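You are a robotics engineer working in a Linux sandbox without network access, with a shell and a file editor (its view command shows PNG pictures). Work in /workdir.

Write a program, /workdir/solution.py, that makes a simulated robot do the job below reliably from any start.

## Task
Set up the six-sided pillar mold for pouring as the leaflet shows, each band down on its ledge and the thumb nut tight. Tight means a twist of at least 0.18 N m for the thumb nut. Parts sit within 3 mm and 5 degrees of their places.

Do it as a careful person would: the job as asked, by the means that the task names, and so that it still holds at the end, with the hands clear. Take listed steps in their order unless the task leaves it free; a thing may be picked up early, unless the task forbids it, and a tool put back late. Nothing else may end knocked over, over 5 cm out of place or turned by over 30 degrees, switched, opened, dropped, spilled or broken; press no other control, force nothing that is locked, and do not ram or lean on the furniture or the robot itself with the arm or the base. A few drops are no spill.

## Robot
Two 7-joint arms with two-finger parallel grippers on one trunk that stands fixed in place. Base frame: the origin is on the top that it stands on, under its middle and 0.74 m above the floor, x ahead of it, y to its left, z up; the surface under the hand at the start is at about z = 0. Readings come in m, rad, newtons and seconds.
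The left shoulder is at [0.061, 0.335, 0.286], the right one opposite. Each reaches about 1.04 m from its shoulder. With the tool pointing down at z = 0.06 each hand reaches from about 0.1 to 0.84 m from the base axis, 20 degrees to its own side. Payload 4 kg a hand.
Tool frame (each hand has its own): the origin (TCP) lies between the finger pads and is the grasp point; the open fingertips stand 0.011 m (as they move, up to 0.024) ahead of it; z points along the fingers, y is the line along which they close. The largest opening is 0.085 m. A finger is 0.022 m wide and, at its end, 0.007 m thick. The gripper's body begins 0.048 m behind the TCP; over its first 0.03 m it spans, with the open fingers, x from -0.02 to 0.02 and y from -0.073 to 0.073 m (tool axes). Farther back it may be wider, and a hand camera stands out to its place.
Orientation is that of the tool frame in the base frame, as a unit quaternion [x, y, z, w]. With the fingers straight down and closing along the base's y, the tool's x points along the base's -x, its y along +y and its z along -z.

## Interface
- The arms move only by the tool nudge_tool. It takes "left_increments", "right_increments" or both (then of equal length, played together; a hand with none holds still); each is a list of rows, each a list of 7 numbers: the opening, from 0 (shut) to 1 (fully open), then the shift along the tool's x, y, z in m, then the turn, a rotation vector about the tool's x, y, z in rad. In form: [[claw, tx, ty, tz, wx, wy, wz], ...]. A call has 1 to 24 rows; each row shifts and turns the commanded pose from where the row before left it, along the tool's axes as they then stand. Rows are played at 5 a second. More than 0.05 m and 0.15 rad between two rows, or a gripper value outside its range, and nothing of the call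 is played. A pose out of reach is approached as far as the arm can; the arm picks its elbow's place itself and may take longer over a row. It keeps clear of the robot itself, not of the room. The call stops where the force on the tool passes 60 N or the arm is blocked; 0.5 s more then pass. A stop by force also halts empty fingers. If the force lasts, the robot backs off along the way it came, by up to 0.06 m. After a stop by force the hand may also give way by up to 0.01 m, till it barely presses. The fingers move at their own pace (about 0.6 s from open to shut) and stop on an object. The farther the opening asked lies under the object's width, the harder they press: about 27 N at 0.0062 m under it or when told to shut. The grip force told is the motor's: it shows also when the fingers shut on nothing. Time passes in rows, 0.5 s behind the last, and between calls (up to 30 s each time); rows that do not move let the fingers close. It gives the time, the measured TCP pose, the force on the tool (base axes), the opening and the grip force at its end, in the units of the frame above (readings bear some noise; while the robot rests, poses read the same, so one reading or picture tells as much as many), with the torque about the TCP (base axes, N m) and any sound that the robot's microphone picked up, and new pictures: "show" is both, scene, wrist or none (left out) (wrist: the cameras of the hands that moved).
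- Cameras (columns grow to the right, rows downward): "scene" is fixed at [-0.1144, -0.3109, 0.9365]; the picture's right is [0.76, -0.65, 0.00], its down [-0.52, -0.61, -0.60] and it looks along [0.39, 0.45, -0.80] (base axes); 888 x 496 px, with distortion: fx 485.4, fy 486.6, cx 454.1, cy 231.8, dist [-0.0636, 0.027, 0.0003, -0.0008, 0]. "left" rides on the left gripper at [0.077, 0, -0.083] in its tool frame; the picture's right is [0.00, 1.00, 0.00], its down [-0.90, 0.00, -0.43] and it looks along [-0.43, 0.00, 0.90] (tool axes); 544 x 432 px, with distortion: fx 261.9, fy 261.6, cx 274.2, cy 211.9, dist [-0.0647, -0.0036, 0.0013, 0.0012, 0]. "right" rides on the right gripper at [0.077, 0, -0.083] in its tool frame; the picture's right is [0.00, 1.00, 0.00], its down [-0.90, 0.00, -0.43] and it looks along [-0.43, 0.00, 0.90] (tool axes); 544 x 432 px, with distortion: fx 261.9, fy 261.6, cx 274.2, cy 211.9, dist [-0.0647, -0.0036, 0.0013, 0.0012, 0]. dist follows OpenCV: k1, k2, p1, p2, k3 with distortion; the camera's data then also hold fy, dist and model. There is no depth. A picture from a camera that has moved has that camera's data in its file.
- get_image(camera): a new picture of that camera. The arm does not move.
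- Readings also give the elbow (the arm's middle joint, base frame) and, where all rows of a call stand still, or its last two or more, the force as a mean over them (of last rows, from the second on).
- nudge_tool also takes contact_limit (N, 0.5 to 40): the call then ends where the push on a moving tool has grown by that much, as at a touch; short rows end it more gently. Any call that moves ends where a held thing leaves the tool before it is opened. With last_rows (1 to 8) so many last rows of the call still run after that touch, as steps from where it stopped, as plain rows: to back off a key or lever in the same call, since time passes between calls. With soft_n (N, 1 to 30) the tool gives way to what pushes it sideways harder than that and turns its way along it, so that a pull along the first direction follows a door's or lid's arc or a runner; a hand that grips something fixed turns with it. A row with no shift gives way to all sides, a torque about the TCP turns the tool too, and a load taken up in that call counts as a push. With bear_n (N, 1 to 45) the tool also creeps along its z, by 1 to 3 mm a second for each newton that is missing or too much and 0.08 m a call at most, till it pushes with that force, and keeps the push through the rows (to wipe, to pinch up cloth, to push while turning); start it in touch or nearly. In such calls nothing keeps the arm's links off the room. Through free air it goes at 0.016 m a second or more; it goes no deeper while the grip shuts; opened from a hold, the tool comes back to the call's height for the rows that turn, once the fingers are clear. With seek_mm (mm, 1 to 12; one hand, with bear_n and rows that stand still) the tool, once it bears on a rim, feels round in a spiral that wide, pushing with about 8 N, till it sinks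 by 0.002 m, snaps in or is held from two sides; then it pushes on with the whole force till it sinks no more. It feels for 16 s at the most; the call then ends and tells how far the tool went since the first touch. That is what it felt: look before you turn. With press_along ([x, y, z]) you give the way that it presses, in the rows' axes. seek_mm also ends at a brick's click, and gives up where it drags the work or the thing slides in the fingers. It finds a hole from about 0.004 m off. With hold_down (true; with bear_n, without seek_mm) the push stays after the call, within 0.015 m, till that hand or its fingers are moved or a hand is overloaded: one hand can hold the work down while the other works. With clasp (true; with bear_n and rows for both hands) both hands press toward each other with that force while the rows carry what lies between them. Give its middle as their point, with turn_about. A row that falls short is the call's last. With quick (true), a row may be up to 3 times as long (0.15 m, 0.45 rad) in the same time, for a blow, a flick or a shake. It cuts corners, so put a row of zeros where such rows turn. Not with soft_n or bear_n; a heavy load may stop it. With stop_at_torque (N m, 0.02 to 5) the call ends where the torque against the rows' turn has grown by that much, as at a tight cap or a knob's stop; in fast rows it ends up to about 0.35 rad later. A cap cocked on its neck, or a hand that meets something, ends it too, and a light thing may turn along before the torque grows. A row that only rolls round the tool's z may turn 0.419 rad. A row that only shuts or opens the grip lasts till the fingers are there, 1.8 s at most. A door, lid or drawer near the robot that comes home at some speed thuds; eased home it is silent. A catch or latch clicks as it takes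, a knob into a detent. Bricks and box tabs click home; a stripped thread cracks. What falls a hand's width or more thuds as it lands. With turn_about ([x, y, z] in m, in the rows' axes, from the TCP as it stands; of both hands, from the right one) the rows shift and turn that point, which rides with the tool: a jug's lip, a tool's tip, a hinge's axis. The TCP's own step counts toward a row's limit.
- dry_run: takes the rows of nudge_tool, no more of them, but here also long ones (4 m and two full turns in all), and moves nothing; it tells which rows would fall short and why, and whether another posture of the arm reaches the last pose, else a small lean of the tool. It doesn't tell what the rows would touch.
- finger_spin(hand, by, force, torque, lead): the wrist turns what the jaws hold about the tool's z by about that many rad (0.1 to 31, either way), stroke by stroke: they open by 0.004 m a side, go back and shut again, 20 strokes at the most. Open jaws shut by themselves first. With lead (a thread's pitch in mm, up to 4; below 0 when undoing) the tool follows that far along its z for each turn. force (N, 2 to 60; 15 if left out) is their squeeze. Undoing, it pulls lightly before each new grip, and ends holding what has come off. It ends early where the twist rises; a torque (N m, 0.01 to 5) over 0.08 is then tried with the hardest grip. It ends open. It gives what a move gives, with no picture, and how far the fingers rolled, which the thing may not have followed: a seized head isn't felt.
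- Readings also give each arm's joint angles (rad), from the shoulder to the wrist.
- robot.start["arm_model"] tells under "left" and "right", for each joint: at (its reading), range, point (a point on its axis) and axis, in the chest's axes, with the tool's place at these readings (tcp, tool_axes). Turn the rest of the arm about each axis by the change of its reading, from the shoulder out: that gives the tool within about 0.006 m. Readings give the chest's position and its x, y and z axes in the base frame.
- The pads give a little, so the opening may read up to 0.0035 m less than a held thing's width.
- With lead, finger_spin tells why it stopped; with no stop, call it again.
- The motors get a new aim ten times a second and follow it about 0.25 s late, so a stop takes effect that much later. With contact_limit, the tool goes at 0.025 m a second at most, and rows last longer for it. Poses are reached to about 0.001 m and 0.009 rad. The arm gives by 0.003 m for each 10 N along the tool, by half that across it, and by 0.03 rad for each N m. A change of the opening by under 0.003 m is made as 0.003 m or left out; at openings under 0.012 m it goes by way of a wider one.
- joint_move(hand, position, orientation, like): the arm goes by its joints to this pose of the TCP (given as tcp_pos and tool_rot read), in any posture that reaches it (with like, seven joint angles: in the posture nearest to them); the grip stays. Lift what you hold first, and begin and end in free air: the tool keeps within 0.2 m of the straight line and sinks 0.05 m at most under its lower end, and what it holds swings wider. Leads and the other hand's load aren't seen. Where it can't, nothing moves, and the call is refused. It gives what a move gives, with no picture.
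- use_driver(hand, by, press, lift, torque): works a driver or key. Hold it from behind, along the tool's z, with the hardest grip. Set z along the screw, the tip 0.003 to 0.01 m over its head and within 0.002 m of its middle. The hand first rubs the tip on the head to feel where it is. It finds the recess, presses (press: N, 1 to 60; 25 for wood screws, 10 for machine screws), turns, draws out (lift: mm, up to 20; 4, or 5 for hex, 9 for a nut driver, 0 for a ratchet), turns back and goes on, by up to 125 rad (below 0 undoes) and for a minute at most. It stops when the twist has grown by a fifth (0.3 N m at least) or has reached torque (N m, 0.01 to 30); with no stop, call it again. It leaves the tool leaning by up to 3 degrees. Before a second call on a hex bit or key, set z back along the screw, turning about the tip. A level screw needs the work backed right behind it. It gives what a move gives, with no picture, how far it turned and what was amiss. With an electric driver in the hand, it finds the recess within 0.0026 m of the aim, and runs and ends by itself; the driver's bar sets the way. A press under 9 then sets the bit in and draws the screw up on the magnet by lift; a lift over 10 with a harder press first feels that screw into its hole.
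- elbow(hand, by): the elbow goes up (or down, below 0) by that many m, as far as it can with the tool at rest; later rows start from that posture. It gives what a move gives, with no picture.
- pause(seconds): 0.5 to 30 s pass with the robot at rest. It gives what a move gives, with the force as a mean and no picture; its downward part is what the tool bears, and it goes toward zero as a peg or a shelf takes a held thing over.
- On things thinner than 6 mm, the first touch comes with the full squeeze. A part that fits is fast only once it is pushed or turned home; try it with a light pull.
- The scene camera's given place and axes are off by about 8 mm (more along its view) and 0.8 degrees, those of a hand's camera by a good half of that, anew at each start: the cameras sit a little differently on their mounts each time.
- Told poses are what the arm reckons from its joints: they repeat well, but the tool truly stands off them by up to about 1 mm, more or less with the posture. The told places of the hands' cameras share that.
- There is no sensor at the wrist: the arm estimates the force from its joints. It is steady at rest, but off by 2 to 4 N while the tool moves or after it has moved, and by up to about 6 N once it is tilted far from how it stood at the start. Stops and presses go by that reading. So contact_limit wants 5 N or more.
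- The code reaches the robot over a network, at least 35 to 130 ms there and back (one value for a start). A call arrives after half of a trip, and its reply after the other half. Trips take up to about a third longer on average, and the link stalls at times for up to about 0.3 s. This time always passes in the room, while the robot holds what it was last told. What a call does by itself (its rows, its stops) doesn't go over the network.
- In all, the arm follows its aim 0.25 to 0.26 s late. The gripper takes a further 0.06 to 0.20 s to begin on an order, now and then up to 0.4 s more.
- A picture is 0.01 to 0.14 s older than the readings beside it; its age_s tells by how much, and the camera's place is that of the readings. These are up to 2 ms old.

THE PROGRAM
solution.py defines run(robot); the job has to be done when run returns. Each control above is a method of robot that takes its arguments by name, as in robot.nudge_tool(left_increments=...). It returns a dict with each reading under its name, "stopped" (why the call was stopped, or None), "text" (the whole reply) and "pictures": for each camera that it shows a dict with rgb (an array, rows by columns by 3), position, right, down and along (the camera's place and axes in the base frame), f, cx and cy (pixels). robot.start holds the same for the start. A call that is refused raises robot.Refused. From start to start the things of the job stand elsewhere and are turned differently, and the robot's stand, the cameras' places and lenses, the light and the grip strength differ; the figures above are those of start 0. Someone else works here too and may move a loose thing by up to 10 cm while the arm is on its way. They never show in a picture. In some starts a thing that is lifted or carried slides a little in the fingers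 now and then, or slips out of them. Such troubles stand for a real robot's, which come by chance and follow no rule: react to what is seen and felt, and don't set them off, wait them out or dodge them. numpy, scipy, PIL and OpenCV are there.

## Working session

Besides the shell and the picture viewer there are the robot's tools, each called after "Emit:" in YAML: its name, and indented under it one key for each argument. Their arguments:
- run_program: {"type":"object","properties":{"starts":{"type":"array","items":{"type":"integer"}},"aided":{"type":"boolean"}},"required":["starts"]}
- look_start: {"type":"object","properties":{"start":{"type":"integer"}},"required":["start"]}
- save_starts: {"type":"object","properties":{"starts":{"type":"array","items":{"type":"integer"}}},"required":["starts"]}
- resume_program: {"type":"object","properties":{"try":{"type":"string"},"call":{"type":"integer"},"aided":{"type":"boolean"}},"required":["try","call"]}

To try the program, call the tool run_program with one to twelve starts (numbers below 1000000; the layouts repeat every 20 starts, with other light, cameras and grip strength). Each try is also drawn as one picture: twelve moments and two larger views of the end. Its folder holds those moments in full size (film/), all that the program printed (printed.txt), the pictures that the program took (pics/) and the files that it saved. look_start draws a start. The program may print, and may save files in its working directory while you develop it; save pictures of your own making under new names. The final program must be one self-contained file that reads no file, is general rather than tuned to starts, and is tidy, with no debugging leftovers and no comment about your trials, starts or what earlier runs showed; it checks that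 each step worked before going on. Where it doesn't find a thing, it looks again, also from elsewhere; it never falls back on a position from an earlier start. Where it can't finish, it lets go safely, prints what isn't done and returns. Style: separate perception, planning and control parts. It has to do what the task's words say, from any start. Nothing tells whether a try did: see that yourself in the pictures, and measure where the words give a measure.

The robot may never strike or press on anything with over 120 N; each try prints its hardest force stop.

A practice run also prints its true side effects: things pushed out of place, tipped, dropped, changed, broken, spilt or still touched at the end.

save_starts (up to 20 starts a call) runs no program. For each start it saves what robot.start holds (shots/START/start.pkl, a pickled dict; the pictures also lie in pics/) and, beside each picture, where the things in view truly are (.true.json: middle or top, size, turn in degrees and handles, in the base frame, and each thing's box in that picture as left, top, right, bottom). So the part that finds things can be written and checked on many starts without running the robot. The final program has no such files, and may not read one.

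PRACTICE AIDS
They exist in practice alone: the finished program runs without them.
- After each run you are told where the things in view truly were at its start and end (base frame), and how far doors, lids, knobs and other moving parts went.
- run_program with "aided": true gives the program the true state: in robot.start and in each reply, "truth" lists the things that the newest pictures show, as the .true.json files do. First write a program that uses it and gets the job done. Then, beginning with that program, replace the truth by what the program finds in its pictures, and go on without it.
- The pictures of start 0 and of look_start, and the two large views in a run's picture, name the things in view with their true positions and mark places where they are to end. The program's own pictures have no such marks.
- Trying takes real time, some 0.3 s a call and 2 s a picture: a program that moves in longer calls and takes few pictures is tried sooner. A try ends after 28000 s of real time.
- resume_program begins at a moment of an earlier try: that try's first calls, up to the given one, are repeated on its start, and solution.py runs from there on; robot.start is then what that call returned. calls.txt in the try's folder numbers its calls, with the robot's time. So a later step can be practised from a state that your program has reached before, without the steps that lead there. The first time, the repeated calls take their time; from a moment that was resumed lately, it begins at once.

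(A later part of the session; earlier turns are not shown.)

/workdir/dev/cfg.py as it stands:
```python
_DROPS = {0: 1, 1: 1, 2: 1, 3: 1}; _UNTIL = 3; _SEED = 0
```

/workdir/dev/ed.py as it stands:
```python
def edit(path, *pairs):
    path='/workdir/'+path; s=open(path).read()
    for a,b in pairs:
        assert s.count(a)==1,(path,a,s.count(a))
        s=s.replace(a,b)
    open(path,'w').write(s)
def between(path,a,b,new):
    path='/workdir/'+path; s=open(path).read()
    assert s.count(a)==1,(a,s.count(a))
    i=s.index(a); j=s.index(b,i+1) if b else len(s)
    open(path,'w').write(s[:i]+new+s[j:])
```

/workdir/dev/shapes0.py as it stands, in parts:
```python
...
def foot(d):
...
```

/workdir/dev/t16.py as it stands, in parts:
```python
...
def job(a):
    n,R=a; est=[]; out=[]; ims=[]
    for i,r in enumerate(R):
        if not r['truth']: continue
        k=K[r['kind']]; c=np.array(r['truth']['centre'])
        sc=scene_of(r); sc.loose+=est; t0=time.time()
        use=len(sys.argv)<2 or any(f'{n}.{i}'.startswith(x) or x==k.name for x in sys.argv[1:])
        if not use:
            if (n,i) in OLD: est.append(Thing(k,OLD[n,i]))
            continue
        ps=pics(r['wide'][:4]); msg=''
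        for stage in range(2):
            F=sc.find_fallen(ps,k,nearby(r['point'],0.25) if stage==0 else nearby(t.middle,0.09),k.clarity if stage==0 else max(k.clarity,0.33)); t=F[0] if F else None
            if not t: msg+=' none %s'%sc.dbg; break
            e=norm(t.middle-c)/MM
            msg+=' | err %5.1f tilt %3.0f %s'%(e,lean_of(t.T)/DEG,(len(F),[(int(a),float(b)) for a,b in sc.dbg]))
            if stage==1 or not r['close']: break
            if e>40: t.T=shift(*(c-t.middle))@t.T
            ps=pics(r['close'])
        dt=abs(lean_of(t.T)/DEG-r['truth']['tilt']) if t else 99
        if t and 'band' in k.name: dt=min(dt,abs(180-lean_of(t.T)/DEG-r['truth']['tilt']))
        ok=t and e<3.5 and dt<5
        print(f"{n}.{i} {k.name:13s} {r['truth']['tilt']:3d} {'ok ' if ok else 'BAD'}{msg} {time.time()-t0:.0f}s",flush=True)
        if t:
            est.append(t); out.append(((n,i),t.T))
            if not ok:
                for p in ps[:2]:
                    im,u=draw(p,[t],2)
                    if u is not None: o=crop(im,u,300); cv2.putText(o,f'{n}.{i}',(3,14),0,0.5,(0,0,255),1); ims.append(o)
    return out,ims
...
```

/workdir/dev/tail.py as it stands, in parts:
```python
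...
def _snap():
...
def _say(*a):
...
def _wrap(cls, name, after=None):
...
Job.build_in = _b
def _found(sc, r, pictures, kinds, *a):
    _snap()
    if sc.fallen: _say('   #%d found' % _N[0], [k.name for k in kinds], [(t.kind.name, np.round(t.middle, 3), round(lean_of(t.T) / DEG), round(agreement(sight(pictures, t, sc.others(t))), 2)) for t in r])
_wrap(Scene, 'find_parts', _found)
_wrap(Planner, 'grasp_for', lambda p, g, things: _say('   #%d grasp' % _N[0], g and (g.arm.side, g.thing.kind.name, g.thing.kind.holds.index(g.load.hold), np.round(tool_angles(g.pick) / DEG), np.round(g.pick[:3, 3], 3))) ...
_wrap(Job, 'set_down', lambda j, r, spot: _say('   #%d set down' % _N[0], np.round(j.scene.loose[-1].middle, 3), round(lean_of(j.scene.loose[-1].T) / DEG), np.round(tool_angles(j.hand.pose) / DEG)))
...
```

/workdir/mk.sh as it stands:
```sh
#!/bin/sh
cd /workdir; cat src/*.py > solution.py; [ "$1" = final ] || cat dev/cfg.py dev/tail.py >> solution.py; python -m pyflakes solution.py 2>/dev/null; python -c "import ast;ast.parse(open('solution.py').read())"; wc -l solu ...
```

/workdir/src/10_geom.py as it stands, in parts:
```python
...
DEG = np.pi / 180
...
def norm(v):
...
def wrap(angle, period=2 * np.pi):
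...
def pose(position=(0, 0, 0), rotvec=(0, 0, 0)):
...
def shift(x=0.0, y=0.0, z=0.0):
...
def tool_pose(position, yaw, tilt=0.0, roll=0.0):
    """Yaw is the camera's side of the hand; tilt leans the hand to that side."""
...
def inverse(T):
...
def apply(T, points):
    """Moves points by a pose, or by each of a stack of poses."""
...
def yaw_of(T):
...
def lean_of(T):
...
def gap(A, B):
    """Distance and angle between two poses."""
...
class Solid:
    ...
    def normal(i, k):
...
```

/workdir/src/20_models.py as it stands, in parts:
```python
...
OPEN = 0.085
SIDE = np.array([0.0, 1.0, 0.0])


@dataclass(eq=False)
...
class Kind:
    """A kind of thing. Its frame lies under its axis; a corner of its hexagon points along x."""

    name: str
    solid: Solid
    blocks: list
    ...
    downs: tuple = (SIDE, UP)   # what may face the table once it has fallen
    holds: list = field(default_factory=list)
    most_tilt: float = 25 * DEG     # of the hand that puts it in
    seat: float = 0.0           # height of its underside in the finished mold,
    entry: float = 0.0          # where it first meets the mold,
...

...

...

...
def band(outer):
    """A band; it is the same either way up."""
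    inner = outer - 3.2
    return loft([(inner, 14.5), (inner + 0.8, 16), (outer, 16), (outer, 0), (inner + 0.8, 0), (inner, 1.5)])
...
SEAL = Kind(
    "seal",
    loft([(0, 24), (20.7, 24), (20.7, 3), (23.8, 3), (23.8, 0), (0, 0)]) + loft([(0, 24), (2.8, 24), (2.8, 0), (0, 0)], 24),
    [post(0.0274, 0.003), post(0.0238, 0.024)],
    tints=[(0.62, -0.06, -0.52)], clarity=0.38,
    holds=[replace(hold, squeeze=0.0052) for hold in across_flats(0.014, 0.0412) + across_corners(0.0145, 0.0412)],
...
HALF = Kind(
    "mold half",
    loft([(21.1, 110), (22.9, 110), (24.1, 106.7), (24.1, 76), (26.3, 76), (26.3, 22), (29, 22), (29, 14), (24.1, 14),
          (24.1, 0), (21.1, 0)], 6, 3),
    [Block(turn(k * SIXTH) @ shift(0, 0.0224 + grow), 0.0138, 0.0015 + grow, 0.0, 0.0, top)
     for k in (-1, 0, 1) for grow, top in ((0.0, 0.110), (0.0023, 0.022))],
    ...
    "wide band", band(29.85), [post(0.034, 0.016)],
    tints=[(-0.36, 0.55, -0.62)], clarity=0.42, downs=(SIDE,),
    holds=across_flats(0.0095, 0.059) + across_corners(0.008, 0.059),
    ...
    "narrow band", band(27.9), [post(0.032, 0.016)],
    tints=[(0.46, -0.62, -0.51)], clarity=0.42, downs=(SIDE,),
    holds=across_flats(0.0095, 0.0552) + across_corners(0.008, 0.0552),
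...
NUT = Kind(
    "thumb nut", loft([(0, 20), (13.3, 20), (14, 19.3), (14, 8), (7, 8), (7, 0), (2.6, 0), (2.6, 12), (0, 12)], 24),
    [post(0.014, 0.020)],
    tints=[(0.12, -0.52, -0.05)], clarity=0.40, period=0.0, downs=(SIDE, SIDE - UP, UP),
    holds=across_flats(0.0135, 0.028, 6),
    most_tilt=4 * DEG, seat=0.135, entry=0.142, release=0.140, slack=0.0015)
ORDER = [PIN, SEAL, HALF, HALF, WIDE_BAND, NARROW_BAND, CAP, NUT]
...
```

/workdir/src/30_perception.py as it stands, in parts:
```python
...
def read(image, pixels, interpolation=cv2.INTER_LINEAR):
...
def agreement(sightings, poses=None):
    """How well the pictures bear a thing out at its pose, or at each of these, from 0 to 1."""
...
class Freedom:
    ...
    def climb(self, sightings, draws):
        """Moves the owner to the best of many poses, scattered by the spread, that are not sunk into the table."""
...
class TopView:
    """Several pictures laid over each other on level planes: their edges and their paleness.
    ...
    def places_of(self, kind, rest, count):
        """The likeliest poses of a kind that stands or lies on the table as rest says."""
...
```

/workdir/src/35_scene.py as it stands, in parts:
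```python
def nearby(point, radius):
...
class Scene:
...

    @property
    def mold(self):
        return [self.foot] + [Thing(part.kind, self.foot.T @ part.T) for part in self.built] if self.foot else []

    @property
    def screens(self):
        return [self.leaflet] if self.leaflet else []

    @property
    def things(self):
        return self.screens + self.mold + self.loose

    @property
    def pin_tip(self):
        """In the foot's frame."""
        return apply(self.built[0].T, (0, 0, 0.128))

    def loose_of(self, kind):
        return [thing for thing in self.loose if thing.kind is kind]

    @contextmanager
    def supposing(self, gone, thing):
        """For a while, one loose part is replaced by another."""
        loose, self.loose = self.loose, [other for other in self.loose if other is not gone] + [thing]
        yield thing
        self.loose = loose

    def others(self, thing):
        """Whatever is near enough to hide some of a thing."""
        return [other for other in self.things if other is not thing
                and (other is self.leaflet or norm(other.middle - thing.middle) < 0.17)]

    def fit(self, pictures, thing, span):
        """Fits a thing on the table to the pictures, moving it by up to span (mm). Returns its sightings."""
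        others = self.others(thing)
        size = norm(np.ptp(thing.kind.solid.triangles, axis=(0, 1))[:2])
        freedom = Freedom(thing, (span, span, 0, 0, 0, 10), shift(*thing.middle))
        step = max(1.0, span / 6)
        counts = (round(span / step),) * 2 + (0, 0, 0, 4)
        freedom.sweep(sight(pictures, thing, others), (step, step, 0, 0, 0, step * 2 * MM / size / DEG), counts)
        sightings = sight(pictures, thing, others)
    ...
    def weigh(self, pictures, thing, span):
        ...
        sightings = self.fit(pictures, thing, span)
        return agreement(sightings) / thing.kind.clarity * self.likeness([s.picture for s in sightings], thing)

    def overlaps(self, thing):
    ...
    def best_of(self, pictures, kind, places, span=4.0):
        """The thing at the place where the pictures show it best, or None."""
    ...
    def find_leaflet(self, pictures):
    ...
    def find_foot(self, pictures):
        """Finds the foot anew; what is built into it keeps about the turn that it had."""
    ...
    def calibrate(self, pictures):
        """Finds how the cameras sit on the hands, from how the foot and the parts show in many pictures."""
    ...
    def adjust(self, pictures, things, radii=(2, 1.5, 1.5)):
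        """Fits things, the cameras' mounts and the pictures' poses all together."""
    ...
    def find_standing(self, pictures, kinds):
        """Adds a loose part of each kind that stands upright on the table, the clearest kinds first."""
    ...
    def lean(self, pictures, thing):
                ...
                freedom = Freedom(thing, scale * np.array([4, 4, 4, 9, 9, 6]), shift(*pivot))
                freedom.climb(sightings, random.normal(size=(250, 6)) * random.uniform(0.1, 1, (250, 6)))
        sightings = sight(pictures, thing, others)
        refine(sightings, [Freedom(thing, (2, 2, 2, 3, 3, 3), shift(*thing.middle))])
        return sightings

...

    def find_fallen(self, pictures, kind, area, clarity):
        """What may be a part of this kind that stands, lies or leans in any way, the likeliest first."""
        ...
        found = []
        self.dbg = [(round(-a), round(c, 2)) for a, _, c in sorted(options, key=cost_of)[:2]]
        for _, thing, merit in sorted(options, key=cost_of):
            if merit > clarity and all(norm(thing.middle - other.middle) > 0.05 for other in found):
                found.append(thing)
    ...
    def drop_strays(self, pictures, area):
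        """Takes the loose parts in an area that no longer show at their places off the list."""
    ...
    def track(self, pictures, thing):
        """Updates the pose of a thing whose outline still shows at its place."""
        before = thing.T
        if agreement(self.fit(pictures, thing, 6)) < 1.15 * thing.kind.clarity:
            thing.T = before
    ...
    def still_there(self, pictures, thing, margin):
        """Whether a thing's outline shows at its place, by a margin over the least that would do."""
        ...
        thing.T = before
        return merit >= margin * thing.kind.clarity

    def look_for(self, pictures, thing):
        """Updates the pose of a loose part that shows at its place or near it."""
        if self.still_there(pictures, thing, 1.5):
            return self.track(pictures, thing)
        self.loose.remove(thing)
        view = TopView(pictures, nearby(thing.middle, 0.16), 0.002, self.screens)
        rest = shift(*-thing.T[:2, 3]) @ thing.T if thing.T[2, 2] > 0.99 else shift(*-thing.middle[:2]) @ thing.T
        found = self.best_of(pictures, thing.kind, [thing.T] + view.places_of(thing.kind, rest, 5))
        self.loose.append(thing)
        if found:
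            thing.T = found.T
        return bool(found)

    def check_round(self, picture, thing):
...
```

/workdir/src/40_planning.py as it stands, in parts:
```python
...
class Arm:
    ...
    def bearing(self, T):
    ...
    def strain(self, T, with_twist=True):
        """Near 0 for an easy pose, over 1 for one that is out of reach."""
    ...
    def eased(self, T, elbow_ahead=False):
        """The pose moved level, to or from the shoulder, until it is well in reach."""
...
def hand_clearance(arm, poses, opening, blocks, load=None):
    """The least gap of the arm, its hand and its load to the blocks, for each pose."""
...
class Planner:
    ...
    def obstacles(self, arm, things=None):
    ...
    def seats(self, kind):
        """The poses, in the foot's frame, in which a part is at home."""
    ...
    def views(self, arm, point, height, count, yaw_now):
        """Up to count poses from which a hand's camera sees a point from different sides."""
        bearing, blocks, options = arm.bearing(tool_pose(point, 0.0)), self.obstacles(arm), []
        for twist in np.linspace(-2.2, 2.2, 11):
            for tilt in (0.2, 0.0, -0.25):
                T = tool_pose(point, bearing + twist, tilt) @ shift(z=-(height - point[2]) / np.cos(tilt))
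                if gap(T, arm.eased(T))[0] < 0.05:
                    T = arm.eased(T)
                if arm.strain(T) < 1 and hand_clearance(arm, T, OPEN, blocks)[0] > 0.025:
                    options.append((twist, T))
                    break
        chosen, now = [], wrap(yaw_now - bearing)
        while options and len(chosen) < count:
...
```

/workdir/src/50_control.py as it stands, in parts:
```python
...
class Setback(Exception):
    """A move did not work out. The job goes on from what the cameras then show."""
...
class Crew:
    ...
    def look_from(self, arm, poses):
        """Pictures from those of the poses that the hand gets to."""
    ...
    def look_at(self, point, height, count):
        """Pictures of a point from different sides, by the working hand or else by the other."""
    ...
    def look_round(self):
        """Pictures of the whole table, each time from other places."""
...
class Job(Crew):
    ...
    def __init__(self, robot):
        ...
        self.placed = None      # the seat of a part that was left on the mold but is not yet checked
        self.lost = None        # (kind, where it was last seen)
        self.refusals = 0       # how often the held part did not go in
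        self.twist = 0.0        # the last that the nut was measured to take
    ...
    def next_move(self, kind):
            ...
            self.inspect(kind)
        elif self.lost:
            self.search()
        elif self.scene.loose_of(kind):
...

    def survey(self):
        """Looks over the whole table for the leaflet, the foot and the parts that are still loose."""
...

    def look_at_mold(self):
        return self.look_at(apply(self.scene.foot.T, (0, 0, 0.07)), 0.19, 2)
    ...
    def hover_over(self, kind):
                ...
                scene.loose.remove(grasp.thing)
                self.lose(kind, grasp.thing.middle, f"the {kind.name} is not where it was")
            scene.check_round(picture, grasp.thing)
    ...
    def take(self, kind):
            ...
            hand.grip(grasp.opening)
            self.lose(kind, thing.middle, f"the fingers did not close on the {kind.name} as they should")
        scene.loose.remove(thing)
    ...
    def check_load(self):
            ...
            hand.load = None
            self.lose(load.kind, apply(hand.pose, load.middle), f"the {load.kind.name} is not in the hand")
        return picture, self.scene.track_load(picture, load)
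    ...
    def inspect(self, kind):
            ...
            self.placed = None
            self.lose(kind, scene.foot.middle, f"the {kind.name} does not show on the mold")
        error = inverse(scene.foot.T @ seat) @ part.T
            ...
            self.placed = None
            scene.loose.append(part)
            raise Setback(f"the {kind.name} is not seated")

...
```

```bash
cd /workdir; cat > /tmp/e1.py <<'EOF'
exec(open('/workdir/dev/ed.py').read())
edit('src/20_models.py',
 ("tints=[(0.12, -0.52, -0.05)], clarity=0.40", "tints=[(0.12, -0.52, -0.05), (0.19, -0.75, -0.35)], clarity=0.40"),
 ('''    @property
    def middle(self):
        return apply(self.T, self.kind.solid.middle)
''','''    @property
    def clarity(self):
        """The share of its outline that has to show: less for a part that lies or leans."""
        return self.kind.clarity if lean_of(self.T) < DEG else min(self.kind.clarity, FAINT)

    @property
    def middle(self):
        return apply(self.T, self.kind.solid.middle)
'''),
 ('''SIDE = np.array([0.0, 1.0, 0.0])
''','''SIDE = np.array([0.0, 1.0, 0.0])
FAINT = 0.25    # a share of an outline that is more than bare table ever shows
'''))
edit('src/35_scene.py',
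 ("        self.dbg = [(round(-a), round(c, 2)) for a, _, c in sorted(options, key=cost_of)[:2]]\n", "        self.dbg = [(round(-a), round(c, 2)) for a, _, c in sorted(options, key=cost_of)[:2]]\n"),
 ("if agreement(self.fit(pictures, thing, 6)) < 1.15 * thing.kind.clarity:", "if agreement(self.fit(pictures, thing, 6)) < 1.15 * thing.clarity:"),
 ("return merit >= margin * thing.kind.clarity", "return merit >= margin * thing.clarity"),
 ("return agreement(sightings) / thing.kind.clarity * self.likeness", "return agreement(sightings) / thing.clarity * self.likeness"),
 ('''        if self.still_there(pictures, thing, 1.5):
            return self.track(pictures, thing)
        self.loose.remove(thing)
        view = TopView(pictures, nearby(thing.middle, 0.16), 0.002, self.screens)
        rest = shift(*-thing.T[:2, 3]) @ thing.T if thing.T[2, 2] > 0.99 else shift(*-thing.middle[:2]) @ thing.T
        found = self.best_of(pictures, thing.kind, [thing.T] + view.places_of(thing.kind, rest, 5))
        self.loose.append(thing)
        if found:
            thing.T = found.T
        return bool(found)
''','''        if self.still_there(pictures, thing, 1.5):
            return self.track(pictures, thing)
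        self.loose.remove(thing)
        view = TopView(pictures, nearby(thing.middle, 0.16), 0.002, self.screens)
        rest = shift(*-thing.T[:2, 3]) @ thing.T if thing.T[2, 2] > 0.99 else shift(*-thing.middle[:2]) @ thing.T
        found = self.best_of(pictures, thing.kind, [thing.T] + view.places_of(thing.kind, rest, 5))
        self.loose.append(thing)
        if found:
            thing.T = found.T
        return bool(found) or self.overlaps(thing) and self.track(pictures, thing)
'''))
between('src/40_planning.py', "        bearing, blocks, options = arm.bearing(tool_pose(point, 0.0))", "        chosen, now = [], wrap(yaw_now - bearing)", '''        bearing, blocks, options = arm.bearing(tool_pose(point, 0.0)), self.obstacles(arm), []
        for twist in np.linspace(-2.2, 2.2, 11):
            for level, tilt in itertools.product(np.arange(height, max(height, 0.19) + 0.02, 0.04), (0.2, 0.0, -0.25)):
                T = tool_pose(point, bearing + twist, tilt) @ shift(z=-(level - point[2]) / np.cos(tilt))
                if gap(T, arm.eased(T))[0] < 0.05:
                    T = arm.eased(T)
                if arm.strain(T) < 1 and hand_clearance(arm, T, OPEN, blocks)[0] > 0.025:
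                    options.append((twist, T))
                    break
''')
between('src/50_control.py', "    def survey(self):", "    def look_at_mold(self):", '''    @property
    def missing(self):
        """The kinds of the parts whose places are not known."""
        kinds = ORDER[len(self.scene.built) + bool(self.holder or self.placed is not None):]
        for thing in self.scene.loose:
            kinds.remove(thing.kind)
        return kinds

    def survey(self):
        """Looks over the whole table for the leaflet, the foot and the parts that are still loose."""
        scene = self.scene
        pictures = self.look_round()
        if not scene.leaflet:
            scene.find_leaflet(pictures)
        scene.find_foot(pictures)
        if not scene.foot:
            raise Setback("the foot is not to be seen")
        if scene.calibrated:
            scene.drop_strays(pictures, scene.TABLE)
        else:
            for arm in reversed(self.hands):
                pictures += self.look_from(arm, self.planner.views(arm, scene.foot.middle, 0.2, 3, 0.0))
            scene.calibrate(pictures)
            scene.find_standing(pictures, self.missing)
            scene.adjust(pictures, [scene.foot] + [thing for thing in scene.loose if thing.kind is not HALF])
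        self.gather(pictures, scene.TABLE)

    def lose(self, point, message):
        self.lost_at = point
        raise Setback(message)

    def search(self):
        """Looks for what is lost round the place where it was last seen."""
        point, self.lost_at = self.lost_at * (1, 1, 0), None
        pictures = self.look_at(point, 0.28, 4)
        if pictures:
            self.scene.drop_strays(pictures, nearby(point, 0.18))
            self.gather(pictures, nearby(point, 0.25))

    def gather(self, pictures, area):
        """Looks from close by at whatever may be a missing part in pictures of an area."""
        for kind in self.missing:
            seen = self.scene.find_fallen(pictures, kind, area)[:3]
            thing = next(filter(None, map(self.look_closely, seen)), None)
            if thing:
                self.take_note(thing)

    def look_closely(self, seen):
        """The part as it truly lies where it seemed to be, or None."""
        with self.scene.supposing(None, seen):
            pictures = self.look_at(seen.middle, seen.middle[2] + 0.05 + 0.9 * seen.kind.solid.size, 3)
        if not pictures:
            return None
        return next(iter(self.scene.find_fallen(pictures, seen.kind, nearby(seen.middle, 0.09))), None)

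    def take_note(self, thing):
        """Counts a part that was found as loose, unless it has fallen into its own place on the mold."""
        kind, scene = thing.kind, self.scene
        if kind is ORDER[len(scene.built)] and self.placed is None and not self.holder:
            for seat in self.planner.seats(kind):
                error = inverse(scene.foot.T @ seat) @ thing.T
                turned = wrap(yaw_of(error), kind.period) if kind.period else 0.0
                if (norm(error[:2, 3]) < 0.004 and lean_of(error) < 4 * DEG and abs(turned) < 8 * DEG
                        and (error[2, 3] < kind.tolerance or kind in (SEAL, NUT))):
                    self.placed = seat
                    return
        scene.loose.append(thing)

''')
edit('src/50_control.py',
 ("        self.lost = None        # (kind, where it was last seen)\n", "        self.lost_at = None     # where a part was last seen\n"),
 ("        elif self.lost:\n", "        elif self.lost_at is not None:\n"),
 ("self.lose(kind, grasp.thing.middle, f", "self.lose(grasp.thing.middle, f"),
 ("self.lose(kind, thing.middle, f", "self.lose(thing.middle, f"),
 ("self.lose(load.kind, apply(hand.pose, load.middle), f", "self.lose(apply(hand.pose, load.middle), f"),
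 ("self.lose(kind, scene.foot.middle, f", "self.lose(scene.foot.middle, f"),
 ('''            scene.loose.append(part)
            raise Setback(f"the {kind.name} is not seated")''','''            self.lose(scene.foot.middle, f"the {kind.name} is not seated")'''))
edit('src/35_scene.py',
 ("    def find_fallen(self, pictures, kind, area, clarity):", "    def find_fallen(self, pictures, kind, area):"),
 ("if merit > clarity and all(", "if merit > min(kind.clarity, FAINT) and all("))
edit('dev/t16.py', (",k.clarity if stage==0 else max(k.clarity,0.33))", ")"))
between('dev/tail.py', "def _found(", "_wrap(Planner, 'grasp_for'", '''def _found(sc, r, pictures, kind, *a):
    _snap()
    _say('   #%d found' % _N[0], kind.name, len(pictures), getattr(sc, 'dbg', ''), [(np.round(t.middle, 3), round(lean_of(t.T) / DEG)) for t in r])
_wrap(Scene, 'find_fallen', _found)
''')
EOF
python /tmp/e1.py; export OMP_NUM_THREADS=1; ./mk.sh; cat dev/load.py | head -30; time python dev/t16.py
```

```text
2199 solution.py
import glob,pickle,sys,time
for _f in sorted(glob.glob('/workdir/src/*.py')): exec(compile(open(_f).read(),_f,'exec'))
np.set_printoptions(precision=3,suppress=True,linewidth=200)
def sheet(ims,n,path):
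    ims=list(ims)
    while len(ims)%n: ims.append(ims[0]*0)
    cv2.imwrite(path,np.vstack([np.hstack(ims[i:i+n]) for i in range(0,len(ims),n)]))
NAMES={'mold foot':FOOT,'wick pin':PIN,'mold seal':SEAL,'mold half':HALF,'wide band':WIDE_BAND,'narrow band':NARROW_BAND,'centering cap':CAP,'thumb nut':NUT,'leaflet':LEAFLET}
def true_things(truths):
    out={}
    for t in truths:
        if t['name'] in NAMES:
            k=NAMES[t['name']]; T=shift(*t['centre'][:2])@turn(t['yaw']*DEG)
            if k is HALF: T=T@shift(0,-0.0142)
            out[(t['name'],round(t['centre'][0],2),round(t['centre'][1],2))]=Thing(k,T)
    return list(out.values())
def survey(n):
    S=pickle.load(open(glob.glob(f'/workdir/runs/01[67]_start{n}/shots.pkl')[0],'rb')); M={'left':Mount(),'right':Mount()}
    P=[Picture(s,s['tcp'],M[s['hand']],s['opening']) for s in S]
    for p,s in zip(P,S): p.tag=s['tag']; p.side=s['hand']
    return P,M,true_things([t for s in S for t in s['truth']])
def draw(p,things,scale=2,gam=0.7,others=()):
    im=cv2.resize((255*(p.rgb[:,:,::-1]/255.)**gam).astype(np.uint8),None,fx=scale,fy=scale,interpolation=cv2.INTER_CUBIC); U=[]
    for t in things:
        s=Sighting(p,t,list(things)+list(others))
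        if len(s.points)==0: continue
        u=s.pixels(s.frame())[0]; U.append(u)
        for q in u: cv2.circle(im,tuple(int(v) for v in ((q+0.5)*scale-0.5)*16),10,(0,255,0) if not t.held else (255,0,255),-1,cv2.LINE_AA,4)
    return im,(np.concatenate(U)*scale if U else None)
def crop(im,u,size=400):
201.0 wick pin      106 BAD | err 205.1 tilt   6 (2, [(28, 0.28), (28, 0.28)]) | err  13.4 tilt 100 (1, [(41, 0.24), (34, 0.28)]) 9s
202.0 mold half      21 BAD none [(-1, np.float64(0.03)), (-21, np.float64(0.08))] 13s
204.0 mold half      93 ok  | err   1.4 tilt  93 (3, [(301, 0.61), (262, 0.61)]) | err   0.4 tilt  93 (2, [(343, 0.62), (299, 0.62)]) 24s
205.0 mold half      93 ok  | err   1.2 tilt  93 (2, [(259, 0.52), (225, 0.52)]) | err   0.8 tilt  93 (1, [(338, 0.59), (295, 0.59)]) 25s
205.1 centering cap   0 ok  | err   1.2 tilt   0 (1, [(227, 0.57), (227, 0.57)]) | err   1.0 tilt   0 (1, [(206, 0.58), (205, 0.57)]) 14s
204.1 mold half      93 ok  | err   1.2 tilt  92 (1, [(118, 0.37), (55, 0.27)]) | err   0.4 tilt  92 (1, [(199, 0.47), (72, 0.3)]) 24s
205.2 narrow band     5 ok  | err   2.3 tilt   0 (1, [(292, 0.64), (291, 0.64)]) | err   1.1 tilt 175 (1, [(325, 0.71), (325, 0.71)]) 11s
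204.4 narrow band     0 ok  | err   1.7 tilt   0 (1, [(275, 0.78), (274, 0.78)]) | err   0.2 tilt   0 (1, [(474, 0.84), (474, 0.84)]) 11s
204.5 centering cap 180 ok  | err   0.5 tilt 180 (2, [(289, 0.53), (288, 0.53)]) | err   0.6 tilt 180 (1, [(297, 0.54), (292, 0.54)]) 15s
205.3 mold half      93 ok  | err   1.1 tilt  93 (1, [(195, 0.47), (172, 0.47)]) | err   0.5 tilt  93 (1, [(274, 0.53), (239, 0.53)]) 24s
204.6 seal            0 ok  | err   0.9 tilt   0 (1, [(256, 0.82), (255, 0.82)]) | err   0.8 tilt   0 (1, [(253, 0.81), (253, 0.81)]) 13s
205.4 seal           98 ok  | err   0.7 tilt  98 (1, [(63, 0.46), (57, 0.43)]) | err   0.6 tilt  98 (1, [(123, 0.56), (103, 0.55)]) 13s
205.5 wide band       0 ok  | err   0.6 tilt   0 (1, [(496, 0.82), (496, 0.82)]) | err   0.4 tilt   0 (1, [(529, 0.85), (529, 0.85)]) 10s
206.0 mold half      93 ok  | err   1.0 tilt  93 (3, [(102, 0.36), (93, 0.37)]) | err   0.3 tilt  93 (2, [(263, 0.54), (232, 0.54)]) 20s
205.6 thumb nut     180 ok  | err   1.8 tilt 180 (1, [(63, 0.49), (62, 0.49)]) 7s
207.0 wide band     180 ok  | err   1.4 tilt   0 (1, [(231, 0.79), (231, 0.79)]) | err   0.8 tilt   0 (1, [(494, 0.83), (494, 0.83)]) 11s
206.1 mold half      93 ok  | err   0.9 tilt  93 (1, [(291, 0.57), (256, 0.57)]) | err   0.4 tilt  93 (1, [(344, 0.6), (299, 0.6)]) 26s
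207.1 mold half      90 ok  | err   2.2 tilt  89 (1, [(87, 0.36), (20, 0.23)]) | err   1.2 tilt  89 (1, [(181, 0.44), (41, 0.25)]) 23s
206.2 wide band       0 ok  | err   0.5 tilt   0 (1, [(454, 0.79), (454, 0.79)]) | err   0.4 tilt   0 (1, [(481, 0.8), (480, 0.8)]) 13s
207.2 narrow band    90 ok  | err   1.6 tilt  90 (1, [(207, 0.66), (205, 0.66)]) | err   1.4 tilt  90 (1, [(257, 0.73), (255, 0.72)]) 8s
206.3 thumb nut       0 ok  | err   0.3 tilt   0 (1, [(127, 0.78), (125, 0.78)]) | err   0.3 tilt   0 (1, [(125, 0.78), (125, 0.78)]) 11s
208.0 centering cap 180 ok  | err   1.1 tilt 180 (1, [(366, 0.61), (365, 0.61)]) | err   0.8 tilt 180 (1, [(386, 0.64), (386, 0.64)]) 15s
207.3 mold half      93 ok  | err   0.6 tilt  93 (1, [(289, 0.55), (255, 0.55)]) | err   0.3 tilt  93 (2, [(332, 0.6), (311, 0.63)]) 24s
208.1 wick pin      100 ok  | err   1.2 tilt  99 (1, [(123, 0.59), (94, 0.46)]) | err   0.4 tilt 100 (1, [(168, 0.61), (149, 0.61)]) 9s
207.4 thumb nut       0 ok  | err   2.3 tilt   0 (1, [(111, 0.54), (109, 0.54)]) | err   2.4 tilt   0 (1, [(79, 0.56), (77, 0.55)]) 10s
208.2 thumb nut     180 ok  | err   0.5 tilt 180 (1, [(77, 0.57), (76, 0.56)]) | err   0.3 tilt 180 (1, [(85, 0.61), (83, 0.6)]) 11s
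209.0 thumb nut       0 ok  | err   1.0 tilt   0 (1, [(141, 0.86), (140, 0.86)]) | err   1.0 tilt   0 (1, [(142, 0.85), (142, 0.85)]) 10s
208.3 narrow band   180 ok  | err   0.6 tilt   0 (1, [(410, 0.8), (410, 0.8)]) | err   0.3 tilt   0 (1, [(450, 0.83), (450, 0.83)]) 14s
209.1 seal          180 ok  | err   0.5 tilt   0 (1, [(174, 0.65), (171, 0.64)]) | err   0.3 tilt 180 (1, [(189, 0.8), (189, 0.8)]) 13s
209.2 wick pin      100 ok  | err   1.2 tilt 100 (1, [(118, 0.51), (105, 0.51)]) | err   1.7 tilt 100 (1, [(161, 0.56), (147, 0.58)]) 9s
209.3 narrow band     0 ok  | err   0.5 tilt   0 (1, [(370, 0.79), (370, 0.79)]) | err   0.5 tilt   0 (1, [(475, 0.85), (475, 0.85)]) 11s
208.4 mold half       0 ok  | err   1.2 tilt   0 (3, [(160, 0.4), (145, 0.41)]) | err   1.5 tilt   0 (1, [(152, 0.4), (147, 0.42)]) 26s
209.4 wide band       0 ok  | err   0.4 tilt   0 (1, [(493, 0.85), (493, 0.85)]) | err   0.5 tilt   0 (1, [(526, 0.87), (525, 0.86)]) 12s
208.5 seal           98 ok  | err   0.5 tilt  98 (1, [(158, 0.65), (138, 0.65)]) | err   0.8 tilt  98 (1, [(162, 0.65), (139, 0.64)]) 13s
209.5 centering cap 159 ok  | err   0.7 tilt 158 (1, [(133, 0.37), (59, 0.3)]) | err   0.6 tilt 159 (1, [(169, 0.4), (169, 0.4)]) 17s
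208.6 wide band     162 ok  | err   0.6 tilt  19 (1, [(395, 0.77), (394, 0.77)]) | err   0.7 tilt  18 (1, [(403, 0.79), (403, 0.79)]) 15s
210.0 centering cap   0 BAD none [(0, np.float64(0.01)), (0, np.float64(0.0))] 9s
210.1 narrow band   180 ok  | err   0.6 tilt   0 (1, [(459, 0.84), (459, 0.84)]) | err   0.3 tilt   0 (1, [(485, 0.86), (485, 0.86)]) 12s
208.7 mold half      93 ok  | err   1.1 tilt  93 (3, [(332, 0.67), (300, 0.69)]) | err   0.3 tilt  93 (1, [(423, 0.7), (377, 0.72)]) 24s
210.2 wide band       0 ok  | err   0.5 tilt   0 (1, [(512, 0.85), (512, 0.85)]) | err   0.7 tilt   0 (1, [(544, 0.86), (544, 0.86)]) 9s
211.0 narrow band     0 ok  | err   0.9 tilt   0 (1, [(461, 0.83), (461, 0.83)]) | err   0.5 tilt   0 (1, [(492, 0.86), (492, 0.86)]) 11s
211.1 centering cap 180 ok  | err   0.6 tilt 180 (1, [(320, 0.56), (318, 0.56)]) | err   0.6 tilt 180 (1, [(342, 0.59), (340, 0.59)]) 15s
210.3 mold half      93 ok  | err   0.9 tilt  93 (2, [(293, 0.61), (257, 0.62)]) | err   0.9 tilt  93 (2, [(308, 0.55), (272, 0.56)]) 25s
210.4 thumb nut     180 ok  | err   0.7 tilt 180 (1, [(92, 0.63), (92, 0.63)]) | err   1.3 tilt 180 (1, [(101, 0.67), (100, 0.67)]) 12s
212.0 wick pin      100 ok  | err   0.7 tilt 100 (1, [(127, 0.55), (116, 0.57)]) | err   0.7 tilt 100 (2, [(177, 0.61), (158, 0.61)]) 9s
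211.2 mold half      93 ok  | err   1.2 tilt  93 (1, [(257, 0.57), (215, 0.5)]) | err   1.1 tilt  93 (1, [(273, 0.55), (208, 0.47)]) 27s
211.3 wide band      17 ok  | err   1.9 tilt  18 (1, [(324, 0.7), (324, 0.7)]) | err   1.0 tilt  17 (1, [(364, 0.73), (363, 0.73)]) 13s
212.1 mold half      93 ok  | err   2.3 tilt  93 (2, [(332, 0.6), (294, 0.61)]) | err   1.5 tilt  93 (1, [(339, 0.59), (298, 0.6)]) 25s
211.4 thumb nut      48 BAD | err   3.0 tilt   0 (1, [(108, 0.71), (107, 0.7)]) | err   2.9 tilt   0 (1, [(86, 0.6), (85, 0.6)]) 11s
211.5 wick pin      100 ok  | err   0.2 tilt 100 (1, [(146, 0.59), (130, 0.59)]) | err   0.3 tilt 100 (1, [(172, 0.64), (154, 0.65)]) 9s
212.2 mold half      93 ok  | err   1.2 tilt  93 (1, [(221, 0.51), (195, 0.51)]) | err   0.8 tilt  93 (1, [(270, 0.51), (235, 0.52)]) 25s
212.3 thumb nut       0 ok  | err   0.0 tilt   0 (1, [(137, 0.83), (136, 0.83)]) | err   0.3 tilt   0 (1, [(132, 0.81), (131, 0.81)]) 11s
211.6 mold half      93 ok  | err   0.6 tilt  93 (2, [(248, 0.66), (217, 0.66)]) | err   0.6 tilt  93 (1, [(350, 0.62), (311, 0.63)]) 25s
212.4 centering cap   0 ok  | err   0.9 tilt   0 (1, [(223, 0.58), (223, 0.58)]) | err   0.6 tilt   0 (1, [(253, 0.63), (253, 0.63)]) 14s
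212.5 narrow band   180 ok  | err   0.4 tilt   0 (1, [(378, 0.73), (377, 0.73)]) | err   1.2 tilt   0 (1, [(415, 0.77), (415, 0.77)]) 11s
213.0 mold half      93 ok  | err   1.0 tilt  93 (1, [(391, 0.73), (342, 0.73)]) | err   0.2 tilt  93 (1, [(402, 0.68), (353, 0.68)]) 25s
212.6 seal          100 ok  | err   0.2 tilt   0 (1, [(94, 0.41), (93, 0.41)]) | err   0.8 tilt  99 (1, [(104, 0.52), (77, 0.43)]) 13s
213.1 thumb nut      90 BAD | err   7.6 tilt  36 (1, [(43, 0.44), (40, 0.43)]) | err   4.7 tilt   0 (1, [(40, 0.39), (40, 0.39)]) 12s
213.2 mold half      87 ok  | err   0.9 tilt  88 (1, [(91, 0.36), (46, 0.28)]) | err   0.9 tilt  87 (1, [(182, 0.45), (87, 0.32)]) 23s
213.3 wick pin        0 ok  | err   2.1 tilt   0 (2, [(114, 0.48), (114, 0.48)]) | err   2.0 tilt   0 (1, [(79, 0.43), (79, 0.43)]) 10s
real	7m55.508s
user	14m56.731s
sys	0m1.513s
```

```bash
cd /workdir; cat > /tmp/e2.py <<'EOF'
exec(open('/workdir/dev/ed.py').read())
edit('src/20_models.py',
 ("else min(self.kind.clarity, FAINT)", "else FAINT"),
 ('"""The share of its outline that has to show: less for a part that lies or leans."""','"""The share of its outline that has to show."""'),
 ('''    """A band; it is the same either way up."""\n''', ''),
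 ('''    holds: list = field(default_factory=list)
''','''    reversible: bool = False    # whether it is the same either way up
    holds: list = field(default_factory=list)
'''),
 ("tints=[(-0.36, 0.55, -0.62)], clarity=0.42, downs=(SIDE,),", "tints=[(-0.36, 0.55, -0.62)], clarity=0.42, downs=(SIDE,), reversible=True,"),
 ("tints=[(0.46, -0.62, -0.51)], clarity=0.42, downs=(SIDE,),", "tints=[(0.46, -0.62, -0.51)], clarity=0.42, downs=(SIDE,), reversible=True,"))
edit('src/35_scene.py',
 ("if merit > min(kind.clarity, FAINT) and all(", "if merit > FAINT and all("),
 ('''                freedom.climb(sightings, random.normal(size=(250, 6)) * random.uniform(0.1, 1, (250, 6)))
''','''                freedom.climb(sightings, random.normal(size=(250, 6)) * random.uniform(0.1, 1, (250, 6)))
        if thing.kind.reversible and thing.T[2, 2] < 0:
            thing.T = thing.T @ pose(2 * thing.kind.solid.middle, (np.pi, 0, 0))
'''))
EOF
python /tmp/e2.py; echo '_DROPS = {0: 0.6, 1: 0.6, 2: 0.6, 3: 0.4}; _UNTIL = 3; _SEED = 0' > dev/cfg.py; ./mk.sh; ls -ld --time-style=full-iso runs/021* runs/034*
```

```text
2201 solution.py
drwxr-xr-x 4 agent agent 4096 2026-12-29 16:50:23.392092672 +0000 runs/021_start120
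drwxr-xr-x 4 agent agent 4096 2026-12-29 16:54:24.172101472 +0000 runs/021_start121
drwxr-xr-x 4 agent agent 4096 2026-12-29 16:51:10.516094394 +0000 runs/021_start125
drwxr-xr-x 4 agent agent 4096 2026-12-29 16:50:59.396093988 +0000 runs/021_start126
drwxr-xr-x 4 agent agent 4096 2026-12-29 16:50:43.788093417 +0000 runs/021_start127
drwxr-xr-x 4 agent agent 4096 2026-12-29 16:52:12.332096653 +0000 runs/021_start128
drwxr-xr-x 4 agent agent 4096 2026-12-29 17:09:07.840133769 +0000 runs/021_start129
drwxr-xr-x 4 agent agent 4096 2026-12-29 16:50:03.940091961 +0000 runs/021_start130
drwxr-xr-x 4 agent agent 4096 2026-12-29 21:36:40.180720469 +0000 runs/034_start206
drwxr-xr-x 4 agent agent 4096 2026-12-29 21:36:27.076719991 +0000 runs/034_start207
drwxr-xr-x 4 agent agent 4096 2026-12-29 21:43:59.072736511 +0000 runs/034_start208
drwxr-xr-x 4 agent agent 4096 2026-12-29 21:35:54.256718791 +0000 runs/034_start209
drwxr-xr-x 4 agent agent 4096 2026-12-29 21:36:48.204720763 +0000 runs/034_start210
drwxr-xr-x 4 agent agent 4096 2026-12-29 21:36:23.048719843 +0000 runs/034_start211
drwxr-xr-x 4 agent agent 4096 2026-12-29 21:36:24.032719879 +0000 runs/034_start212
drwxr-xr-x 4 agent agent 4096 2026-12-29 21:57:56.436767116 +0000 runs/034_start213
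```

Emit:
run_program:
  starts: [214,215,216,217]
  aided: true

```text
start 214: the program ran to its end; ended at 694 s after 368 calls; force stops 0; side effects: none; picture: runs/035_start214/film.png
truly, at the start (base frame, m): mold foot middle [0.208, 0.196, 0.015], turned -92.0 degrees; wick pin middle [0.379, 0.213, 0.064], turned -118.0 degrees; mold seal middle [0.292, 0.487, 0.012], turned 95.0 degrees; mold half middle [0.425, 0.05, 0.055], turned -178.0 degrees; mold half middle [0.403, 0.329, 0.055], turned 0.0 degrees; wide band middle [0.3, 0.062, 0.008], turned -138.0 degrees; narrow band middle [0.223, -0.212, 0.008], turned -169.0 degrees; centering cap middle [0.365, -0.114, 0.008], turned -54.0 degrees; thumb nut middle [0.44, -0.21, 0.01], turned 9.0 degrees; leaflet middle [0.608, 0.221, 0.133], turned -96.0 degrees
truly, at the end (base frame, m): mold foot middle [0.208, 0.196, 0.015], turned -92.0 degrees; wick pin middle [0.208, 0.196, 0.078], turned -92.0 degrees; mold half middle [0.201, 0.209, 0.075], turned 28.0 degrees; mold half middle [0.214, 0.183, 0.075], turned -152.0 degrees; wide band middle [0.3, 0.062, 0.008], turned -138.0 degrees; narrow band middle [0.223, -0.212, 0.008], turned -169.0 degrees; centering cap middle [0.368, -0.139, 0.008], turned -29.0 degrees; thumb nut middle [0.44, -0.21, 0.01], turned 9.0 degrees
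#72 Test drop wick pin 22 27 [0.206 0.196 0.219]
#72 Setback: test drop.
#74 Setback: the wick pin is not in the hand.
#248 Test drop mold half 7 15 [0.311 0.115 0.26 ]
#248 Setback: test drop.
#249 Setback: the mold half is not in the hand.
#366 Giving up: end of test.
#368 Not done: wide band, narrow band, centering cap, thumb nut

start 215: the program ran to its end; ended at 672 s after 343 calls; force stops 0; side effects: none; picture: runs/035_start215/film.png
truly, at the start (base frame, m): mold foot middle [0.317, 0.018, 0.015], turned -15.0 degrees; wick pin middle [0.376, 0.332, 0.064], turned -119.0 degrees; mold seal middle [0.316, 0.144, 0.012], turned 15.0 degrees; mold half middle [0.159, 0.05, 0.055], turned 71.0 degrees; mold half middle [0.241, 0.26, 0.055], turned 155.0 degrees; wide band middle [0.156, -0.127, 0.008], turned -26.0 degrees; narrow band middle [0.322, -0.293, 0.008], turned -159.0 degrees; centering cap middle [0.539, -0.23, 0.008], turned 118.0 degrees; thumb nut middle [0.345, -0.208, 0.01], turned 130.0 degrees; leaflet middle [0.527, 0.058, 0.133], turned -86.0 degrees
truly, at the end (base frame, m): mold foot middle [0.317, 0.018, 0.015], turned -15.0 degrees; wick pin middle [0.317, 0.018, 0.078], turned -74.0 degrees; mold seal middle [0.317, 0.017, 0.029], turned -135.0 degrees; mold half middle [0.302, 0.014, 0.075], turned 105.0 degrees; mold half middle [0.331, 0.021, 0.075], turned -75.0 degrees; wide band middle [0.156, -0.127, 0.008], turned -26.0 degrees; narrow band middle [0.322, -0.293, 0.008], turned -159.0 degrees; centering cap middle [0.539, -0.23, 0.008], turned 118.0 degrees; thumb nut middle [0.345, -0.208, 0.01], turned 130.0 degrees
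#92 Setback: the seal does not show between the fingers.
#114 Test drop seal 15 26 [0.323 0.098 0.218]
#114 Setback: test drop.
#115 Setback: the seal is not in the hand.
#147 Setback: the right hand has no free way.
#248 Setback: the mold half does not stay in its place.
#250 Setback: the mold half is not where it was.
#342 Giving up: end of test.
#343 Not done: wide band, narrow band, centering cap, thumb nut

start 216: the program ran to its end; ended at 599 s after 327 calls; force stops 0; side effects: none; picture: runs/035_start216/film.png
truly, at the start (base frame, m): mold foot middle [0.349, 0.004, 0.015], turned -89.0 degrees; wick pin middle [0.389, 0.187, 0.064], turned -72.0 degrees; mold seal middle [0.087, 0.106, 0.012], turned 6.0 degrees; mold half middle [0.262, 0.185, 0.055], turned -36.0 degrees; mold half middle [0.357, 0.337, 0.055], turned -92.0 degrees; wide band middle [0.175, -0.144, 0.008], turned -31.0 degrees; narrow band middle [0.138, -0.023, 0.008], turned -134.0 degrees; centering cap middle [0.278, -0.193, 0.008], turned 9.0 degrees; thumb nut middle [0.308, -0.34, 0.01], turned -154.0 degrees; leaflet middle [0.566, -0.082, 0.133], turned -97.0 degrees
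truly, at the end (base frame, m): mold foot middle [0.349, 0.004, 0.015], turned -89.0 degrees; wick pin middle [0.349, 0.003, 0.078], turned -90.0 degrees; mold half middle [0.342, -0.009, 0.075], turned 151.0 degrees; mold half middle [0.356, 0.016, 0.075], turned -29.0 degrees; wide band middle [0.175, -0.144, 0.008], turned -31.0 degrees; narrow band middle [0.138, -0.023, 0.008], turned -134.0 degrees; centering cap middle [0.278, -0.193, 0.008], turned 9.0 degrees; thumb nut middle [0.308, -0.34, 0.01], turned -154.0 degrees
#74 Test drop wick pin 3 13 [0.381 0.158 0.219]
#74 Setback: test drop.
#76 Setback: the wick pin is not in the hand.
#175 Test drop seal 2 13 [0.086 0.104 0.167]
#175 Setback: test drop.
#177 Setback: the seal is not in the hand.
#325 Giving up: end of test.
#327 Not done: wide band, narrow band, centering cap, thumb nut

start 217: the program ran to its end; ended at 612 s after 237 calls; force stops 0; side effects: none; picture: runs/035_start217/film.png
truly, at the start (base frame, m): mold foot middle [0.362, 0.013, 0.015], turned -22.0 degrees; wick pin middle [0.377, 0.42, 0.064], turned 175.0 degrees; mold seal middle [0.193, 0.236, 0.012], turned 74.0 degrees; mold half middle [0.376, 0.236, 0.055], turned 87.0 degrees; mold half middle [0.188, 0.132, 0.055], turned 137.0 degrees; wide band middle [0.183, 0.032, 0.008], turned -81.0 degrees; narrow band middle [0.195, -0.154, 0.008], turned -48.0 degrees; centering cap middle [0.306, 0.185, 0.008], turned -3.0 degrees; thumb nut middle [0.347, -0.15, 0.01], turned 81.0 degrees; leaflet middle [0.579, -0.021, 0.133], turned -88.0 degrees
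truly, at the end (base frame, m): mold foot middle [0.362, 0.013, 0.015], turned -22.0 degrees; wick pin middle [0.319, 0.071, 0.02], turned 5.0 degrees; mold seal middle [0.193, 0.236, 0.012], turned 74.0 degrees; mold half middle [0.376, 0.236, 0.055], turned 87.0 degrees; mold half middle [0.188, 0.132, 0.055], turned 137.0 degrees; wide band middle [0.183, 0.032, 0.008], turned -81.0 degrees; narrow band middle [0.195, -0.154, 0.008], turned -48.0 degrees; centering cap middle [0.306, 0.185, 0.008], turned -3.0 degrees; thumb nut middle [0.347, -0.15, 0.01], turned 81.0 degrees
#70 Test drop wick pin 17 19 [0.362 0.014 0.108]
#70 Setback: test drop.
#72 Setback: the wick pin is not in the hand.
#92 Setback: there is no way to take the wick pin.
#197 Setback: there is no way to take the wick pin.
#236 Giving up: the wick pin could not be built in.
#237 Not done: wick pin, seal, mold half, mold half, wide band, narrow band, centering cap, thumb nut
```

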